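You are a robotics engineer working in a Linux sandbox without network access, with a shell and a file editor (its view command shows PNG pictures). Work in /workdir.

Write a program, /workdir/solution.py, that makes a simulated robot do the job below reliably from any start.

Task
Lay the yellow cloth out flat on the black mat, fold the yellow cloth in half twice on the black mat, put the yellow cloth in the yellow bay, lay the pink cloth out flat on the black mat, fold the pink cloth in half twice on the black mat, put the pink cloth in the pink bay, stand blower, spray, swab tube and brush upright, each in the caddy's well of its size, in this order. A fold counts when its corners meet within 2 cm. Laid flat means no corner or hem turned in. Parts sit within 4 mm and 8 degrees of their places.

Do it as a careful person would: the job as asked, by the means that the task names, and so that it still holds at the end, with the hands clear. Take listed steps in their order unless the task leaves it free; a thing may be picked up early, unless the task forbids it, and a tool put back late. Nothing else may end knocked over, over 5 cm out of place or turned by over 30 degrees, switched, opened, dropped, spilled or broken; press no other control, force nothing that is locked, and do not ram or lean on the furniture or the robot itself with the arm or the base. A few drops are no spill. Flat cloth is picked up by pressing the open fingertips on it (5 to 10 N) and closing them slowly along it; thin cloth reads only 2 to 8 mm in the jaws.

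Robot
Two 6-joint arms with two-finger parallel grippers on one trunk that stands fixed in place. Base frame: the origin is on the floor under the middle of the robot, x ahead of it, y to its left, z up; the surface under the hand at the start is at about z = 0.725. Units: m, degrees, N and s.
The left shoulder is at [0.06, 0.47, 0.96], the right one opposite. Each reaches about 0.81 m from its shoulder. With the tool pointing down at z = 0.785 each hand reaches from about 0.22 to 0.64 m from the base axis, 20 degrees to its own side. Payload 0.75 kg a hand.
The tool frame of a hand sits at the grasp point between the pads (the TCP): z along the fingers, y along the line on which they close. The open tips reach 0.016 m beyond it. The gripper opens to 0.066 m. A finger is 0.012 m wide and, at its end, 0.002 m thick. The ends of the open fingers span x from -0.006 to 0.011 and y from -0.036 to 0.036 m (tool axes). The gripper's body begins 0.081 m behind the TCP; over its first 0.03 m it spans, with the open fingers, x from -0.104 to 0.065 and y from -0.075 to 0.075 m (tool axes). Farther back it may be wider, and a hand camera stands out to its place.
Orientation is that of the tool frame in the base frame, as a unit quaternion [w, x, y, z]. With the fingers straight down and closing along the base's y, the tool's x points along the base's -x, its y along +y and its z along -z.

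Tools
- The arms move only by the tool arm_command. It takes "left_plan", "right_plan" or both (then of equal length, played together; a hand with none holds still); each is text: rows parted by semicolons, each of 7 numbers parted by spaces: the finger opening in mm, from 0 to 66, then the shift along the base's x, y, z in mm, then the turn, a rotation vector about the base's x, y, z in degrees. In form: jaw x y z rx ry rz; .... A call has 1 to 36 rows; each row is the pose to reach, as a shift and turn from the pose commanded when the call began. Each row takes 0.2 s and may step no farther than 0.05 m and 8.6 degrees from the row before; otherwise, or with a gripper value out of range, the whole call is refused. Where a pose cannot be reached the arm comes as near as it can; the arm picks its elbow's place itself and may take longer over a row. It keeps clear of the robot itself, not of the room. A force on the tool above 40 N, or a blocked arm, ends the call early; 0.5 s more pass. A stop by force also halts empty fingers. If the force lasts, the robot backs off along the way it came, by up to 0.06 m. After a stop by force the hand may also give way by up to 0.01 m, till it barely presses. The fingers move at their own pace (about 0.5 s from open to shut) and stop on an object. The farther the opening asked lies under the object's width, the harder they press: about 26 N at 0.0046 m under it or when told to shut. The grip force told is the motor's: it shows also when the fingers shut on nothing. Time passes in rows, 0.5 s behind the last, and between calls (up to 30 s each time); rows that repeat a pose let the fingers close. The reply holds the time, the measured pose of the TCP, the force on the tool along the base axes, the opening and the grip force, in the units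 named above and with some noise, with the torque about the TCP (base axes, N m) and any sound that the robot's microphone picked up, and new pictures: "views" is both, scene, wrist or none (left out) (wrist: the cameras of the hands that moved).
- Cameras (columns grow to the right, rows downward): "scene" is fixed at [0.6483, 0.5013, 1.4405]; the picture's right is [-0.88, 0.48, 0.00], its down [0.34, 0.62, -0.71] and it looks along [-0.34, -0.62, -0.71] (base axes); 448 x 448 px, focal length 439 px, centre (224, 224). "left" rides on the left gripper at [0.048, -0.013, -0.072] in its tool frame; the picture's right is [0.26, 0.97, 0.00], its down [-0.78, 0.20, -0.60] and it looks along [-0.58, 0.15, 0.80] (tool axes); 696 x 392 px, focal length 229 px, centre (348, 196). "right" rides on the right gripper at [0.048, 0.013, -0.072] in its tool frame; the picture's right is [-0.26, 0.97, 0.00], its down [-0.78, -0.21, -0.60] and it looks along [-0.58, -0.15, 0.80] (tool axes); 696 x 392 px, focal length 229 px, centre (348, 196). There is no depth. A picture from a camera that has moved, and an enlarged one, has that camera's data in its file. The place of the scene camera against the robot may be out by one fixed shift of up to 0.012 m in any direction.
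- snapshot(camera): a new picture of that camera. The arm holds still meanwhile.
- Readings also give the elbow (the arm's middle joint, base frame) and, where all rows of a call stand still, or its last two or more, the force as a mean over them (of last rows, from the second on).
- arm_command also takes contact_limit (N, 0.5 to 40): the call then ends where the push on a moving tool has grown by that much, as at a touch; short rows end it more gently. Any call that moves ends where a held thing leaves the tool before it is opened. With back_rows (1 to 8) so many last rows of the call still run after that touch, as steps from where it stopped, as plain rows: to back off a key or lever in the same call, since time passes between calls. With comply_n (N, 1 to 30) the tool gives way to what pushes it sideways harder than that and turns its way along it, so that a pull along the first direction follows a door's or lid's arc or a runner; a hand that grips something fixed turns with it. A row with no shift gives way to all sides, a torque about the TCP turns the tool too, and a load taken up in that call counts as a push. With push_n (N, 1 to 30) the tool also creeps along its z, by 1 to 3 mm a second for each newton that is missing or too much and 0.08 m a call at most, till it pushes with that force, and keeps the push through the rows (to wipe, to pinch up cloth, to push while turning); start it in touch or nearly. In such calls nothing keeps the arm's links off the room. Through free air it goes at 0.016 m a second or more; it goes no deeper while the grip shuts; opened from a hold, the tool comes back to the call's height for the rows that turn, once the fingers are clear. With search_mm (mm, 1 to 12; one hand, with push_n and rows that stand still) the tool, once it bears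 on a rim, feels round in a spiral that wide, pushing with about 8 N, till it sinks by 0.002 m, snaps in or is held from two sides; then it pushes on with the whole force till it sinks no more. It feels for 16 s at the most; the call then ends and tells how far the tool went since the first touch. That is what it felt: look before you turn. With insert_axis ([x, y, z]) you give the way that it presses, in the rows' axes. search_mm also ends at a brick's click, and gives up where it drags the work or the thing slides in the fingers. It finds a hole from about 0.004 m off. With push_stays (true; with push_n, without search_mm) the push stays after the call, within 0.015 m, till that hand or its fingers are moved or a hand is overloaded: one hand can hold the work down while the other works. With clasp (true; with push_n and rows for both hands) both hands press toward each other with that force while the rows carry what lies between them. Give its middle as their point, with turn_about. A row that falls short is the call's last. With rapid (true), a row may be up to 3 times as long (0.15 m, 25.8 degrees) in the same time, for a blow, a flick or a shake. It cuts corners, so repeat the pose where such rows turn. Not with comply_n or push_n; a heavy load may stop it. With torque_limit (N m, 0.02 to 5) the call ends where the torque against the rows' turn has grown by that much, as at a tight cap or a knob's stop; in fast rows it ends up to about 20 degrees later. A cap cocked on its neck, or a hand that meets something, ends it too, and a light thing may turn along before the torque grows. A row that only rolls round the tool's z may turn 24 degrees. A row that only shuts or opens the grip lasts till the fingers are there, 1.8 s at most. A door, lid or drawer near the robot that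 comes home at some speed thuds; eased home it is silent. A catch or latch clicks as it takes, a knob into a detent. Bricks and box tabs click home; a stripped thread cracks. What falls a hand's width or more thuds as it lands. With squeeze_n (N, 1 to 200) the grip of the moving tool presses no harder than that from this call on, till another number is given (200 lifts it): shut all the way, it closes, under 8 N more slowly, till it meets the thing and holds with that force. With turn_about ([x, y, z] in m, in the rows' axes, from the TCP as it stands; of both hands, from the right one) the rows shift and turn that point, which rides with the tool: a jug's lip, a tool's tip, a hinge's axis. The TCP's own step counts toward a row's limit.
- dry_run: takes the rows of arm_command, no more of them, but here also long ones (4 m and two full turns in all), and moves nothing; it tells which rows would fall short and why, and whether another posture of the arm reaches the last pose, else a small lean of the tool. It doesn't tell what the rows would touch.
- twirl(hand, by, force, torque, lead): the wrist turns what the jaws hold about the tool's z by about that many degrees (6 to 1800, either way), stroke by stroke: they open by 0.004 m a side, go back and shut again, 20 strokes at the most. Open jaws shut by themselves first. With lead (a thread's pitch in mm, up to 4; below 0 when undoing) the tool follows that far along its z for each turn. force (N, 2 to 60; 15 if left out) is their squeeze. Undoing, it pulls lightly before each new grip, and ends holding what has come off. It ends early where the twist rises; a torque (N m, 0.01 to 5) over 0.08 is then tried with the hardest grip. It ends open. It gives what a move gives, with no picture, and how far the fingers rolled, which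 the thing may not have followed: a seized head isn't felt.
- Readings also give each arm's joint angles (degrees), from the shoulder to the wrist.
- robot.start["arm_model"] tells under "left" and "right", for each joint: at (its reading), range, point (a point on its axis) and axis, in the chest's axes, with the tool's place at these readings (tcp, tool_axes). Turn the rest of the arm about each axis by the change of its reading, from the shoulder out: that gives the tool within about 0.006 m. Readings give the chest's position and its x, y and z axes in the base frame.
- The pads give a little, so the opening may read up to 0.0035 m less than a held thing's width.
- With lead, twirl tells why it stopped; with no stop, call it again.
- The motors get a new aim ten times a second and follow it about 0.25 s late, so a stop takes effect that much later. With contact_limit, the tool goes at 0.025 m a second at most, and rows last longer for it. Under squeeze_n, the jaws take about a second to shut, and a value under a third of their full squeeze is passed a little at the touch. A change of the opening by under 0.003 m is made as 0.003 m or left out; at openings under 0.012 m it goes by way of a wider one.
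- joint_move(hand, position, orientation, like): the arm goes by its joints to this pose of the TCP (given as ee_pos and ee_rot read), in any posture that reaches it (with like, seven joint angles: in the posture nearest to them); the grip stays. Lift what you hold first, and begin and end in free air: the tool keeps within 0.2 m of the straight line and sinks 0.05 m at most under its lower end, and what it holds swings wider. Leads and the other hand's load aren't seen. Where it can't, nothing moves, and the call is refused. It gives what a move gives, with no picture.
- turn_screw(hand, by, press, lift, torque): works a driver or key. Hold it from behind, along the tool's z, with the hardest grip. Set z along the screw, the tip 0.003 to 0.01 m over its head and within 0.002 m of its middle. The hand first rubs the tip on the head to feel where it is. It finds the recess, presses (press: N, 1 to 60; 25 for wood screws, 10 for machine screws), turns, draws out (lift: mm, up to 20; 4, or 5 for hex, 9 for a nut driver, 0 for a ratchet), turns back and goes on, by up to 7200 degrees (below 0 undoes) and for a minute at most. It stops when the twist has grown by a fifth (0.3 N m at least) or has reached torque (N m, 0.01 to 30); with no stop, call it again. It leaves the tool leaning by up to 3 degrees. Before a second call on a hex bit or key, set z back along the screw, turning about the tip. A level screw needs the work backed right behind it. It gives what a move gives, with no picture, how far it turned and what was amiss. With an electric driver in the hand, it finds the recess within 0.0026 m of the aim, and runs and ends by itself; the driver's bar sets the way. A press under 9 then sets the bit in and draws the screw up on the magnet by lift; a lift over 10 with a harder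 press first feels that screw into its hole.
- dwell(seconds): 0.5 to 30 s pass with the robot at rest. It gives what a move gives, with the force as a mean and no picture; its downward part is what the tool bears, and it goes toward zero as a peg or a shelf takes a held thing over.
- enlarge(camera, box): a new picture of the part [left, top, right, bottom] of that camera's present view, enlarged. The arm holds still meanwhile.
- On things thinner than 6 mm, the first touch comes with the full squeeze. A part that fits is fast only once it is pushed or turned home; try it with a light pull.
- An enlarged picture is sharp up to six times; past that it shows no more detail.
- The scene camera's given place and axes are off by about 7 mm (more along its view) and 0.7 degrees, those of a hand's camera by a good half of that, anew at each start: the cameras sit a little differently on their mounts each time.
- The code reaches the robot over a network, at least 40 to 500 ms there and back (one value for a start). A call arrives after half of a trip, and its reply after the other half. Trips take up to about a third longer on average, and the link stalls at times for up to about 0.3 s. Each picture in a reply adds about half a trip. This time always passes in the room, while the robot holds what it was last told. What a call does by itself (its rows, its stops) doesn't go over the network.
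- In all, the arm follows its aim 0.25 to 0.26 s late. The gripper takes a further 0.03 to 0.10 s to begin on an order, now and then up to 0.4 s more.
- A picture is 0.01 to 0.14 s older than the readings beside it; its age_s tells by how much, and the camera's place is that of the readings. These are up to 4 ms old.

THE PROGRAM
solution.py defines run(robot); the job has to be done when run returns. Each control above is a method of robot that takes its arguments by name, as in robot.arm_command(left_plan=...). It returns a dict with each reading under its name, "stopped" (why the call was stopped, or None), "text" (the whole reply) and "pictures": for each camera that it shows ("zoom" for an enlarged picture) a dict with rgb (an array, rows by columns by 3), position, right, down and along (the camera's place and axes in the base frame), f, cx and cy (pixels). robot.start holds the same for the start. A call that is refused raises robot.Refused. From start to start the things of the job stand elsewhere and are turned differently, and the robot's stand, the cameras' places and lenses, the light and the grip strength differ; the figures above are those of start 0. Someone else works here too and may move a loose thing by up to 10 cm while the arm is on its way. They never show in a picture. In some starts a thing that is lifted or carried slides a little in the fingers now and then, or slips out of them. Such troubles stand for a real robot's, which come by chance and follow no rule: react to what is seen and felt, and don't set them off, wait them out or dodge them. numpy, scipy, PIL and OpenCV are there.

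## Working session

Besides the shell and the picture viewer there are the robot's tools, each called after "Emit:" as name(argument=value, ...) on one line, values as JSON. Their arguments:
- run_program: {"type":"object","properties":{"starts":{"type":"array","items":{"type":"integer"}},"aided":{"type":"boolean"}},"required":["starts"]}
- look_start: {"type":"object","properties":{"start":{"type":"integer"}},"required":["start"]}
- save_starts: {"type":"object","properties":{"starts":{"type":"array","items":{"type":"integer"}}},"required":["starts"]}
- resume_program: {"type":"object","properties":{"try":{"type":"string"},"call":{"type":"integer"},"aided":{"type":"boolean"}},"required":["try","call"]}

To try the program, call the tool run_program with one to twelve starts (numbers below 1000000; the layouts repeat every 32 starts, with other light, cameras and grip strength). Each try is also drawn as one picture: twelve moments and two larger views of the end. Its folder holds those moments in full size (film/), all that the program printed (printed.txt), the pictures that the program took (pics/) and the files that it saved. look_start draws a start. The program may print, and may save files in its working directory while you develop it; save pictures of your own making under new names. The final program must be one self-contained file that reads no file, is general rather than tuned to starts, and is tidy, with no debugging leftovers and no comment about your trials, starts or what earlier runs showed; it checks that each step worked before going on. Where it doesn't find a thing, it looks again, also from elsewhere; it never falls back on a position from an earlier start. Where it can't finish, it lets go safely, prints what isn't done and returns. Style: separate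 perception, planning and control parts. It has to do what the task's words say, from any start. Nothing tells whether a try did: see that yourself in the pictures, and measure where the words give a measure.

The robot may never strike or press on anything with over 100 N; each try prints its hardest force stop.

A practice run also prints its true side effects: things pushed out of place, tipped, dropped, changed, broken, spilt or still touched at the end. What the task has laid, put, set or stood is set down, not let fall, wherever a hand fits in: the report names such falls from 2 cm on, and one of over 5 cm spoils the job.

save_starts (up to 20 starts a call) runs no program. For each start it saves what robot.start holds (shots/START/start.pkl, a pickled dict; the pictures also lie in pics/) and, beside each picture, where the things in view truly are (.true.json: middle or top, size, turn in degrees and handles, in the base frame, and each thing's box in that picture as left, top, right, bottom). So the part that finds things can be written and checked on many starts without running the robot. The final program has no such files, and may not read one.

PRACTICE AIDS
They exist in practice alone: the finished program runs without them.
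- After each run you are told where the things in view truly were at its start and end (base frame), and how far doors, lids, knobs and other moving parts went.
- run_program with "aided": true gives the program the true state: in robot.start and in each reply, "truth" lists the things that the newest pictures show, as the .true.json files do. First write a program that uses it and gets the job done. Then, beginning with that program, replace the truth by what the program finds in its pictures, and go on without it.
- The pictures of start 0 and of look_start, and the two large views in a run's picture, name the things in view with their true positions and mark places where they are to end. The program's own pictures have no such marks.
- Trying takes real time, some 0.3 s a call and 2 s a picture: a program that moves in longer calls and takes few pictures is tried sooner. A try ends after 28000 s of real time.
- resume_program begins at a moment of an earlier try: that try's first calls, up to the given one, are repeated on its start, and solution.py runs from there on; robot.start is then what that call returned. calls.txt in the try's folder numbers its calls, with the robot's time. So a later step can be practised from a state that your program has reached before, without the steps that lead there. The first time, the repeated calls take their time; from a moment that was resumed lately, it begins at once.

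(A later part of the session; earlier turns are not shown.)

View /workdir/view/a.png

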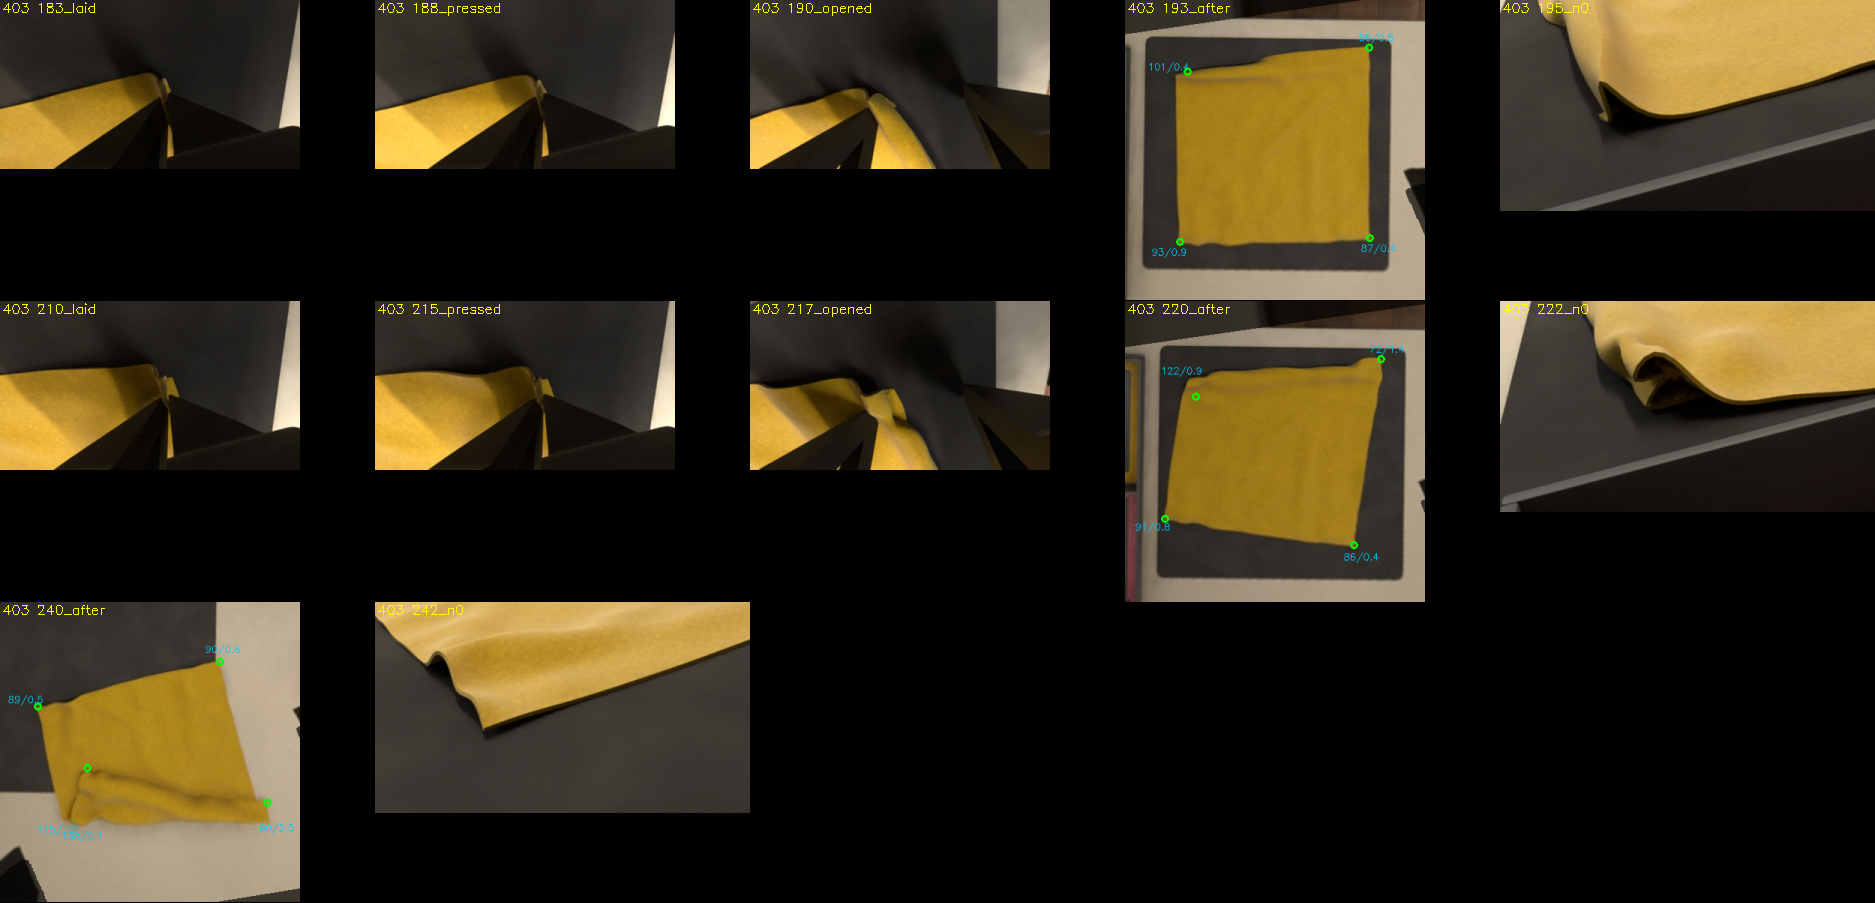

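```bash
cd /workdir; wc -l src/*.py; cat src/e_job2.py
```

```text
   188 src/a_geometry.py
   284 src/b_perception.py
   160 src/b_perception2.py
   221 src/b_perception3.py
    91 src/c_planning.py
   443 src/c_planning2.py
   103 src/c_planning3.py
   272 src/d_control.py
    56 src/e_job.py
   260 src/e_job2.py
   221 src/e_job3.py
  2299 total


# --------------------------------------------------------------------------------------
# The job: one cloth
# --------------------------------------------------------------------------------------
class ClothJob:
    """Lays one cloth flat, folds it twice and puts it in its bay, looking after each move."""

    MOVES = 30

    def __init__(self, rig, colour):
        self.rig, self.colour = rig, colour
        self.table = Table(rig.kinematics, rig.calibration.place("mat"), rig.calibration.place("caddy"), np.zeros((0, 2)))
        self.bay = self.table.caddy.apply(at_height(BAY_CENTRES[colour], 0.0))[:2]
        self.history, self.expected = History(), None

    def silhouette(self, view, grid, colour):
        return cloth_silhouette(view, colour, grid, barred=over_caddy(self.table.caddy, grid.points(0.0), 0.003))

    def places_to_look(self):
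        """Where the cloth should be, then where the scene camera shows it, then all over the table."""
        if self.expected is not None:
            yield self.expected
        self.rig.rest(*HANDS)
        shape = self.silhouette(self.rig.look("scene"), Grid(np.array([0.15, -0.6]), np.array([0.8, 0.55]), 0.002), self.colour)
        if shape:
            yield shape.centre
        yield from (self.table.on_mat(0.0, y) for y in (0.0, 0.25, 0.45))

    def find(self, cover=0.16):
        """The cloth's silhouette, from a viewpoint that shows all of it."""
        for centre in self.places_to_look():
            best = None
            for attempt in range(3):
                hand = "left" if centre[1] > (0.08 if attempt < 2 else -0.05) else "right"
                view, grid = self.rig.survey(hand, centre, cover + 0.02 * attempt, 0.07)
                shape = self.silhouette(view, grid, self.colour)
                if shape is None:
                    break
                shape.view = view  #dbg
                best = min(best or shape, shape, key=lambda found: found.hidden)
                if shape.hidden < 0.015:
                    break
                dbg("hidden", shape.hidden); draw(shape, view, "hidden")  #dbg
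                centre = (shape.rim.min(axis=0) + shape.rim.max(axis=0)) / 2
            if best:
                other = self.silhouette(view, grid, next(colour for colour in BAY_CENTRES if colour != self.colour))
                self.table.other_cloth = other.rim if other else self.table.other_cloth
                self.expected = best.centre
                report(self, best)  #dbg
                return best
        raise Unfinished(f"the {self.colour} cloth was not found")

    def lies_square(self, quad):
        """Whether the cloth lies open on the mat with straight hems, whatever its very corners do."""
        dbg("quad", mm(quad.lengths), "dent bulge blunt skew margin", mm([quad.dent, quad.bulge, quad.blunt, quad.skew, quad.margin_on(self.table.mat, MAT_SIZE)]), mm(quad.blunts))  #dbg
        return (np.all(np.abs(quad.lengths - CLOTH_SIDE) < 0.013) and quad.skew < 0.02 and quad.dent < 0.009
                and quad.blunt < 0.03 and quad.margin_on(self.table.mat, MAT_SIZE) > 0)

    def smooth_corners(self, sheet):
        """Strokes out the corners that are curled in. Gives the sheet as it then lies."""
        plans = [smoothing(self.table, sheet, corner) for corner in np.flatnonzero(sheet.blunts > 0.007)]
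        for hand, stroke in filter(None, plans):
            show(sheet.shape, "smooth", {hand: stroke}); offsets(self, sheet, "before")  #dbg
            if self.rig.touch({hand: stroke}):
                self.rig.stroke({hand: stroke}, 64.0, [*np.linspace(0.125, 1, 8), 1.0])
            self.rig.withdraw([hand])
        return Quad(self.find()) if any(plans) else sheet

    def lay_flat(self):
        """Spreads the cloth by ever better corners till it lies flat on the mat."""
        best_area, idle, tolerance = 0.0, 0, 0.011
        for _ in range(self.MOVES):
            sheet = Quad(self.find())
            if self.lies_square(sheet):
                sheet = self.smooth_corners(sheet)
                offsets(self, sheet, "square")  #dbg
                if self.lies_square(sheet) and sheet.blunt < tolerance:
                    return sheet
                tolerance += 0.004
            shape = sheet.shape
            best_area, idle = (shape.area, 0) if shape.area > best_area + 0.003 else (best_area, idle + 1)
            stuck = idle > 3 and shape.area < 0.8 * CLOTH_SIDE ** 2
            spread = None if stuck else plan_spread(self.table, shape, self.history)
            if spread:
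                show(shape, "spread", spread.grasps, spread.handles)  #dbg
                self.spread(spread)
                continue
            drag = plan_drag(self.table, shape, self.history)
            if drag is None:
                raise Unfinished(f"the {self.colour} cloth is out of reach")
            show(shape, "drag", {drag.hand: drag.grasp}, {drag.hand: drag.handle})  #dbg
            self.drag(drag)
            best_area, idle = 0.0, 0
        raise Unfinished(f"the {self.colour} cloth could not be laid flat")

    def take(self, grasps, handles):
        """Takes hold and lifts a little. If a hand is empty, lets go again and notes where."""
        rig = self.rig
        if len(rig.take(grasps)) == len(grasps):
            rig.shift({hand: 0.025 * UP for hand in grasps}, speed=0.08)
            state(rig, grasps, "lifted")  #dbg
        empty = [hand for hand in grasps if hand not in rig.holding(grasps) or rig.jaw[hand] > 0]
        if empty:
            dbg("MISSED", empty)  #dbg
            self.history.missed += [handles[hand].point for hand in empty]
            rig.let_go(grasps)
        return not empty

    def set_down(self, hands):
        """After a move was cut short: lowers whatever the hands hold on to the table."""
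        rig = self.rig
        dbg("SET DOWN")  #dbg
        ends = {hand: rig.pose(hand) for hand in hands}
        aside = at_height(self.table.on_mat(0.0, 0.05) - np.mean([pose.tip[:2] for pose in ends.values()], axis=0), 0.0)
        for height in (max(0.82, *(pose.tip[2] for pose in ends.values())), MAT_Z + 0.035):
            rig.follow({hand: leaning_into_reach(rig.kinematics[hand], tip_pose(at_height(pose.tip + aside, height), pose.R))
                        for hand, pose in ends.items()}, speed=0.12)
        rig.let_go(hands)
        self.history, self.expected = History(), self.table.on_mat(0.0, 0.05)

    def drag(self, plan):
        rig, hand = self.rig, plan.hand
        if not self.take({hand: plan.grasp}, {hand: plan.handle}):
            return
        if rig.pursue({hand: plan.rise}, pause=2) or rig.pursue({hand: plan.lay}):
            return self.set_down([hand])
        rig.let_go([hand])
        start, end = plan.rise[-1].tip[:2], plan.lay[-1].tip[:2]
        self.history = History(unit(start - end), [end] * int(plan.handle.merit > 0.9))
        self.expected = end + 0.15 * self.history.trail

    def tauten(self, span, now):
        """Draws the hands apart till the cloth between them is taut. Gives its length, or None."""
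        rig, now = self.rig, now.copy()
        length = span_state({hand: rig.pose(hand) for hand in HANDS})[4]
        for step in range(10):
            now[4] += 0.022
            stop = rig.follow(span.paths([now]), speed=0.07, pause=1)
            before, length = length, span_state({hand: rig.pose(hand) for hand in HANDS})[4]
            pull = (rig.force("right") - rig.force("left"))[:2] @ direction(now[3])
            dbg("tauten", mm([now[4], length, length - before]), round(pull, 1))  #dbg
            if stop or len(rig.holding(HANDS)) < 2 or length > 0.34:
                break
            if pull > 16 or step and length - before < 0.01:
                return length - 0.004
        return None

    def spread(self, plan):
        rig, span = self.rig, plan.span
        if not self.take(plan.grasps, plan.handles):
            return
        now = span_state({hand: rig.pose(hand) for hand in HANDS})
        hanging = hanging_state(self.table, now[4])
        if rig.pursue(span.paths(between(now, hanging, 3))):
            return self.set_down(HANDS)
        taut = self.tauten(span, hanging)
        length = taut or span_state({hand: rig.pose(hand) for hand in HANDS})[4]
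        neat = plan.by_hem and taut is not None and 0.17 < taut < 0.235
        start, *lay = (mat_lay if neat else outward_lay)(self.table, length)
        state(rig, HANDS, "taut neat %s" % neat)  #dbg
        if (rig.pursue(span.paths(between([*hanging[:4], length, 0.0], start, 3)), pause=3)
                or rig.pursue(span.paths(lay), speed=0.15, pause=1)):
            return self.set_down(HANDS)
        state(rig, HANDS, "laid")  #dbg
        ends = [rig.pose(hand).tip[:2] for hand in HANDS if plan.handles[hand].merit > 0.9]
        if neat:
            self.sweep_off(span, lay[-1])
        else:
            rig.let_go(HANDS)
        self.history = History(unit(start[:2] - lay[-1][:2]), ends, doubled=taut is not None and taut > 0.255)
        self.expected = lay[-1][:2] + 0.115 * self.history.trail

    def sweep_off(self, span, now):
        """Opens the hands a little and goes on, so that the trailing fingers lay down what was held."""
        onward = np.array([*left_of(direction(now[3])), 0.0, 0.0, 0.0, 0.0])
        self.rig.grip({hand: 18.0 for hand in HANDS})
        self.rig.follow(span.paths([now + 0.03 * onward + [0, 0, 0.002, 0, 0, 0],
                                    now + 0.04 * onward + [0, 0, 0.05, 0, 0.03, -now[5]]]), speed=0.08)
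        self.rig.withdraw(HANDS)

    def fold_lengthwise(self, sheet):
        """Lifts the cloth by the middles of its side hems and trails it on to the mat, doubled."""
        rig = self.rig
        plan = plan_first_fold(self.table, sheet, self.bay)
        if plan is None:
            return None
        grasps, span, end = plan
        show(sheet.shape, "fold1", grasps)  #dbg
        if len(rig.take(grasps)) < 2:
            rig.let_go(HANDS)
            return None
        rise, lay = first_fold_states(span_state({hand: rig.pose(hand) for hand in HANDS}), end)
        if rig.pursue(span.paths(rise), speed=0.1, pause=2) or rig.pursue(span.paths(lay), speed=0.1, pause=1):
            self.set_down(HANDS)
            return None
        state(rig, HANDS, "laid")  #dbg
        self.sweep_off(span, lay[-1])
        self.expected = lay[-1][:2] + [0.055, 0.0]
        strip = Quad(self.find(0.14))
        dbg("strip", mm(strip.lengths), "dent bulge blunt skew margin", mm([strip.dent, strip.bulge, strip.blunt, strip.skew, strip.margin_on(self.table.mat, MAT_SIZE)]))  #dbg
        show(strip.shape, "strip", {}); offsets(self, strip, "strip"); checkpoint(self, "strip")  #dbg
        return strip

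    def fold_across(self, strip):
        """Turns the strip's right half over on to its left half."""
        rig, hand = self.rig, "right"
        arm, along = rig.kinematics[hand], unit(strip.middle_of(2) - strip.middle_of(0))
        grasp = next(iter(scoops(arm, at_height(strip.rim_at(0), MAT_Z), strip.inward(0), 44.0, 15.0)), None)
        grasp = next(iter(scoops(arm, at_height(strip.rim_at(0), MAT_Z), strip.inward(0), *[(42.0, 15.0), (50.0, 12.0)][variant() % 2])), None)  #dbg
        if grasp is None:
            return None
        if not rig.take({hand: grasp}):
            rig.let_go([hand])
            return None
        arc, sweep = second_fold_paths(arm, grasp, rig.pose(hand).tip[:2], strip.middle_of(2) - 0.018 * along)
        rig.pursue({hand: arc[:1]}, speed=0.1, pause=1); peek(rig, "lift2"); state(rig, [hand], "lift2"); arc = arc[1:]  #dbg
        if rig.pursue({hand: arc}, speed=0.1, pause=1):
            self.set_down([hand])
            return None
        rig.settle([hand], 0.003, 2)
        state(rig, [hand], "laid")  #dbg
        rig.grip({hand: 18.0})
        rig.follow({hand: sweep}, speed=0.08)
        self.expected = strip.centre + 0.06 * along
        packet = Quad(self.find(0.1))
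        dbg("packet", mm(packet.lengths), "dent bulge blunt skew margin", mm([packet.dent, packet.bulge, packet.blunt, packet.skew, packet.margin_on(self.table.mat, MAT_SIZE)]))  #dbg
        show(packet.shape, "packet", {}); offsets(self, packet, "packet"); checkpoint(self, "packet")  #dbg
        return packet

    def stow(self, packet):
        """Draws the folded cloth by its fold, low over the caddy's wall, into its bay."""
        rig, hand = self.rig, "right"
        arm = rig.kinematics[hand]
        grasp = next(iter(scoops(arm, at_height(packet.middle_of(0), MAT_Z), packet.inward(0), 42.0, 12.0)), None)
        if grasp is None or not rig.take({hand: grasp}):
            rig.let_go([hand])
            return False
        way, sweep = stowing_paths(arm, grasp, rig.pose(hand).tip[:2], self.bay, self.table.caddy)
        if rig.pursue({hand: way}, speed=0.08, pause=1):
            self.set_down([hand])
            return False
        rig.settle([hand], 0.003, 2)
        state(rig, [hand], "laid")  #dbg
        rig.grip({hand: 22.0})
        rig.follow({hand: sweep}, speed=0.06)
        view, grid = rig.survey(hand, self.bay, 0.085, 0.02, (0.3,))
        dimg("bay", grid.sample(view, view.rgb, 0.735)[0]); dsave("bay", (view, grid, dict(_ST["truth"]))); spread_of(self.colour); checkpoint(self, "bay")  #dbg
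        return True

    def do(self):
        _ST["cloth"] = self.colour  #dbg
        for _ in range(3):
            sheet = self.lay_flat()
            checkpoint(self, "flat")  #dbg
            strip = self.fold_lengthwise(sheet)
            packet = strip and self.fold_across(strip)
            if packet and self.stow(packet):
                return
        raise Unfinished(f"the {self.colour} cloth could not be folded and put in its bay")
```

```bash
cd /workdir; cat src/d_control.py
```

```text
# --------------------------------------------------------------------------------------
# Control: the arms and the cameras
# --------------------------------------------------------------------------------------
ROW_TIME = 0.2
JOINT_LAG = np.radians([0.12, 0.6, 0.3, 0.0, 0.0, 0.0])
TRIM_LIMIT = np.array([0.025] * 3 + [0.06] * 3)
STIFFNESS = 1400.0


class Unfinished(Exception):
    """A step of the job cannot be done."""


class Rig:
    """Moves the hands to calibrated poses. It keeps track of the commanded pose, since the
    robot's rows count from there, and trims away what the soft joints lag behind it."""

    def __init__(self, robot):
        self.robot, self.reading = robot, robot.start
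        chest = np.array(robot.start["chest position"])
        self.kinematics = {hand: Kinematics(robot.start["arm_model"][hand], chest) for hand in HANDS}
        self.calibration = Calibration(self.kinematics, robot.start)
        self.commanded = {hand: read_pose(self.reading, hand) for hand in HANDS}
        self.aim = {hand: self.pose(hand) for hand in HANDS}
        self.trim = {hand: np.zeros(6) for hand in HANDS}
        self.leaning = {hand: np.zeros(6) for hand in HANDS}
        self.adrift = set()
        self.samples = {hand: View(robot.start["pictures"][hand], hand, self.calibration, robot.start) for hand in HANDS}
        self.jaw = {hand: min(1000 * self.reading[hand + "_width"], FULL_OPEN) for hand in HANDS}

    def pose(self, hand):
        """Where the tool truly is."""
        return self.calibration.correction(hand, joint_angles(self.reading, hand)) @ read_pose(self.reading, hand)

    def width(self, hand):
        return self.reading[hand + "_width"]

    def force(self, hand):
        return np.array(self.reading.get(hand + "_mean force", self.reading[hand + "_ft_force"]))

    def joints_for(self, hand, pose):
        return self.kinematics[hand].inverse(self.calibration.as_read(hand, pose))[0]

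    def command_for(self, hand, pose):
        """The command that leads the pose by what the joints' friction will hold back."""
        arm, read = self.kinematics[hand], self.calibration.as_read(hand, pose)
        q = arm.inverse(read)[0]
        ahead = arm.forward(q + JOINT_LAG * self.leaning[hand]) @ arm.forward(q).inverse() @ read
        return Pose(ahead.p + self.trim[hand][:3], turn(self.trim[hand][3:]) @ ahead.R)

    def lean_into(self, hand, before, after):
        """Notes which way each joint last moves on the way between two poses."""
        share = max(0.0, 1 - 0.015 / max(norm(after.p - before.p), 0.002 * before.angle_to(after), 1e-6))
        change = self.joints_for(hand, after) - self.joints_for(hand, before.toward(after, share))
        self.leaning[hand] = np.clip(self.leaning[hand] + change / np.radians(0.2), -1, 1)

    def play(self, rows, **options):
        """Sends rows of (commanded pose, opening) for each hand. Gives why it stopped, if it did."""
        count = len(next(iter(rows.values())))
        for first in range(0, count, 36):
            plans = {}
            for hand, part in rows.items():
                origin = self.commanded[hand]
                numbers = [(jaw, *(1000 * (pose.p - origin.p)), *np.degrees(turn_vector(pose.R @ origin.R.T)))
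                           for pose, jaw in part[first:first + 36]]
                plans[hand + "_plan"] = "; ".join(" ".join(f"{v:.3f}" for v in row) for row in numbers)
            self.reading = self.robot.arm_command(**plans, **options)
            short = re.search(r"out of reach\D*(\d+)", self.reading["text"])
            last = first + int(short.group(1)) if short else min(first + 36, count)
            for hand, part in rows.items():
                self.commanded[hand], self.jaw[hand] = part[last - 1]
            if self.reading["stopped"] or short:
                dbg("STOP", self.reading["stopped"], self.reading["text"][:200].split("\ntime")[0])  #dbg
                for hand in rows:
                    self.aim[hand], self.trim[hand] = self.pose(hand), np.zeros(6)
                    if self.reading["stopped"] or hand + " hand out of reach" in self.reading["text"]:
                        self.commanded[hand] = read_pose(self.reading, hand)
                self.adrift |= set(rows) if short else set()
                return self.reading["stopped"] or "out of reach"
        return None

    def follow(self, paths, speed=0.2, jaws=None, pause=0, **options):
        """Takes the hands together through their lists of poses, at `speed` at the most."""
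        paths = {hand: path if isinstance(path, list) else [path] for hand, path in paths.items()}
        jaws = {**self.jaw, **(jaws or {})}
        marks, lengths = {hand: [self.commanded[hand]] for hand in paths}, [0.0]
        for goals in zip(*paths.values()):
            for hand, goal in zip(paths, goals):
                self.lean_into(hand, self.aim[hand], goal)
                self.aim[hand] = goal
            goals = {hand: self.command_for(hand, self.aim[hand]) for hand in paths}
            lengths.append(lengths[-1] + 1e-6 + max(
                max(norm(goal.p - marks[hand][-1].p) / min(speed * ROW_TIME, 0.048), marks[hand][-1].angle_to(goal) / 8.2)
                for hand, goal in goals.items()))
            for hand, goal in goals.items():
                marks[hand].append(goal)
        count = int(np.ceil(lengths[-1]))
        shares = np.interp(np.linspace(0, lengths[-1], count + 1)[1:], lengths, np.arange(len(lengths)))
        legs = np.minimum(shares.astype(int), len(lengths) - 2)
        rows = {hand: [(poses[leg].toward(poses[leg + 1], share - leg), jaws[hand]) for leg, share in zip(legs, shares)]
                + [(poses[-1], jaws[hand])] * pause for hand, poses in marks.items()}
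        return self.play(rows, **options)

    def recover(self, hand):
        """Gives a hand that fell short of a row, or whose wrist has flipped over, a known
        command again, in the posture that the plans assume."""
        if hand not in self.adrift and joint_angles(self.reading, hand)[4] > 0:
            return
        dbg("RECOVER", hand)  #dbg
        self.follow({hand: self.pose(hand).shifted(max(0.0, 0.87 - self.pose(hand).tip[2]) * UP)})
        like = np.insert(np.degrees(self.kinematics[hand].inverse(REST[hand])[0]), 2, 0.0)
        x, y, z, w = Rotation.from_matrix(REST[hand].R).as_quat()
        self.reading = self.robot.joint_move(hand=hand, position=REST[hand].p.tolist(), orientation=[w, x, y, z], like=like.tolist())
        self.commanded[hand], self.aim[hand], self.trim[hand] = read_pose(self.reading, hand), self.pose(hand), np.zeros(6)
        self.adrift.discard(hand)

    def travel(self, goals, over=0.84, **options):
        """Takes empty hands to their goals: up to the height `over`, across by the joints,
        so that no wrist runs into its end, and down."""
        paths = {}
        for hand, goal in goals.items():
            self.recover(hand)
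            start, end = (pose.shifted(max(0.0, over - pose.tip[2]) * UP) for pose in (self.aim[hand], goal))
            paths[hand] = joint_path(self.kinematics[hand], start, end) + [goal]
        for stage in in_turns(paths):
            stop = self.follow(stage, speed=0.24, **options)
            if stop:
                return stop
        return None

    def miss(self, hand):
        """Shift and turn from where the tool is to where it was aimed."""
        pose, aim = self.pose(hand), self.aim[hand]
        return np.concatenate([aim.p - pose.p, turn_vector(aim.R @ pose.R.T)])

    def settle(self, hands, within=0.0015, tries=4, axes=(1, 1, 1)):
        """Trims the command till the tools rest at their aims. Gives whether they do."""
        weights = np.array([*axes, 1, 1, 1], float)
        for _ in range(tries):
            off = [hand for hand in hands if norm(self.miss(hand)[:3] * axes) > within
                   or norm(self.miss(hand)[3:]) > np.radians(1.5)]
            if not off:
                return True
            for hand in off:
                miss = weights * self.miss(hand)
                self.lean_into(hand, self.aim[hand].shifted(-miss[:3]), self.aim[hand])
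                self.trim[hand] = np.clip(self.trim[hand] + 0.6 * miss, -TRIM_LIMIT, TRIM_LIMIT)
            if self.follow({hand: self.aim[hand] for hand in off}, pause=1):
                return False
        return all(norm(self.miss(hand)[:3] * axes) <= within for hand in hands)

    def grip(self, jaws, rows=1, **options):
        """Changes the openings evenly over so many rows; the hands hold still."""
        return self.play({hand: [(self.commanded[hand], self.jaw[hand] + (jaw - self.jaw[hand]) * (k + 1) / rows)
                                 for k in range(rows)] for hand, jaw in jaws.items()}, **options)

    def press(self, forces, deepest=0.014):
        """Lowers the hands, which are just over the surface, till each bears on it with its force."""
        sunk = {hand: 0.0 for hand in forces}
        for _ in range(5):
            steps = {hand: np.clip((force - self.force(hand)[2]) / STIFFNESS, -0.004, deepest - sunk[hand])
                     for hand, force in forces.items()}
            steps = {hand: step for hand, step in steps.items() if abs(step) > 0.001}
            if not steps:
                break
            for hand, step in steps.items():
                sunk[hand] += step
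                self.aim[hand] = self.aim[hand].shifted(-step * UP)
            self.play({hand: [(self.commanded[hand].shifted(-step * UP), self.jaw[hand])] * 3 for hand, step in steps.items()})

    def shift(self, shifts, **options):
        return self.follow({hand: self.aim[hand].shifted(shift) for hand, shift in shifts.items()}, **options)

    def rest(self, *hands):
        self.travel({hand: REST[hand] for hand in hands}, over=0.87)

    def approach(self, grasps):
        """Brings the open fingertips just over their places. Gives whether they got there."""
        staging = {hand: grasp.pose.shifted(0.06 * UP) for hand, grasp in grasps.items()}
        if len(grasps) == 2:
            apart = room_to_turn(staging)
            staging = {hand: within_reach(self.kinematics[hand], pose.shifted(apart[hand])) for hand, pose in staging.items()}
        idle = {hand: REST[hand] for hand in HANDS if hand not in grasps}
        if self.travel({**staging, **idle}, over=0.81, jaws={hand: grasp.opening for hand, grasp in grasps.items()}):
            return False
        if self.follow({hand: [grasp.pose.shifted(height * UP) for height in (0.04, 0.022)] for hand, grasp in grasps.items()},
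                       speed=0.1, pause=1):
            return False
        self.settle(grasps, 0.002, 3)
        return True

    def touch(self, grasps):
        """Presses the fingertips on their places. Gives whether they got there."""
        if not self.approach(grasps) or self.follow({h: g.pose.shifted(0.002 * UP) for h, g in grasps.items()}, speed=0.05, pause=2):
            return False
        self.press({hand: grasp.force for hand, grasp in grasps.items()})
        state(self, grasps, "pressed")  #dbg
        return True

    def stroke(self, grasps, opening, shares):
        """Slides the fingertips along the surface to another opening, by these shares of the way."""
        stop = self.play({hand: [(self.commanded[hand].shifted(share * grasp.drift), grasp.opening + share * (opening - grasp.opening))
                                 for share in shares] for hand, grasp in grasps.items()})
        if not stop:
            self.aim.update({hand: self.aim[hand].shifted(grasp.drift) for hand, grasp in grasps.items()})
        return stop

    def take(self, grasps):
        """Presses the open fingertips on cloth and shuts them slowly. Gives the hands that hold it."""
        if not self.touch(grasps):
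            return []
        if self.stroke(grasps, 0.0, (0.18, 0.36, 0.54, 0.7, 1.0, 1.0)):
            self.grip({hand: 0.0 for hand in grasps})
        dbg("closing error", {h: (mm(self.pose(h).tip - g.shut.tip), mm(g.drift)) for h, g in grasps.items()})  #dbg
        state(self, grasps, "shut")  #dbg
        return self.holding(grasps)

    def holding(self, hands):
        return [hand for hand in hands if self.width(hand) > 0.0008]

    def pursue(self, paths, **options):
        """Follows paths with cloth in the hands, also when it stirs in the fingers."""
        for _ in range(3):
            stop = self.follow(paths, **options)
            if not stop or "left" not in stop.replace("left hand", ""):
                break
            hand, path = next(iter(paths.items()))
            passed = np.argmin([norm(pose.p - self.aim[hand].p) for pose in path])
            paths = {hand: path[min(passed + 1, len(path) - 1):] for hand, path in paths.items()}
        return stop

    def let_go(self, hands, opening=36.0):
        """Opens the hands and takes them up and apart."""
        self.grip({hand: max(opening, self.jaw[hand]) for hand in hands})
        self.withdraw(hands)

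    def withdraw(self, hands):
        poses = {hand: self.aim[hand].shifted(0.06 * UP) for hand in hands}
        apart = room_to_turn(poses) if len(poses) == 2 else {hand: np.zeros(3) for hand in hands}
        self.follow({hand: [within_reach(self.kinematics[hand], pose.shifted(share * apart[hand])) for share in (0, 1)]
                     for hand, pose in poses.items()}, speed=0.15)

    def look(self, camera, box=None):
        """A new view of a camera, or of the part `box` of its picture, enlarged."""
        if box is None:
            picture = self.robot.snapshot(camera=camera)["pictures"][camera]
        else:
            picture = self.robot.enlarge(camera=camera, box=[int(v) for v in box])["pictures"]["zoom"]
        return View(picture, camera, self.calibration, self.reading)

    def face(self, hand, centre, cover, heights):
        """Has a hand's camera look down on a square of the table, with the other hand out of the way."""
        steps = np.linspace(-cover, cover, 7)
        points = np.array([at_height(centre + np.array(offset), MAT_Z) for offset in itertools.product(steps, steps)])
        pose = viewing_pose(self.kinematics[hand], self.samples[hand], points, heights)
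        self.travel({**REST, hand: pose}, over=0.87, jaws={hand: FULL_OPEN}, pause=2)

    def survey(self, hand, centre, cover, margin, heights=(0.48, 0.42, 0.36, 0.30)):
        """An enlarged view of a square of the table, and a plan of it with a margin."""
        self.face(hand, centre, cover, heights)
        grid = Grid(centre - cover - margin, centre + cover + margin, 0.001)
        return self.look_at(hand, grid.points(MAT_Z)[::10, ::10].reshape(-1, 3)), grid

    def look_at(self, hand, points):
        """An enlarged view of the part of a hand's picture that shows these points."""
        sample = self.samples[hand]
        pixels = sample.project(points, self.pose(hand) @ self.calibration.camera_in_tool(hand))[0]
        size = np.array(sample.rgb.shape[1::-1])
        low = np.clip(pixels.min(axis=0), 0, size - 40)
        return self.look(hand, [*low, *np.clip(pixels.max(axis=0), low + 40, size)])
```

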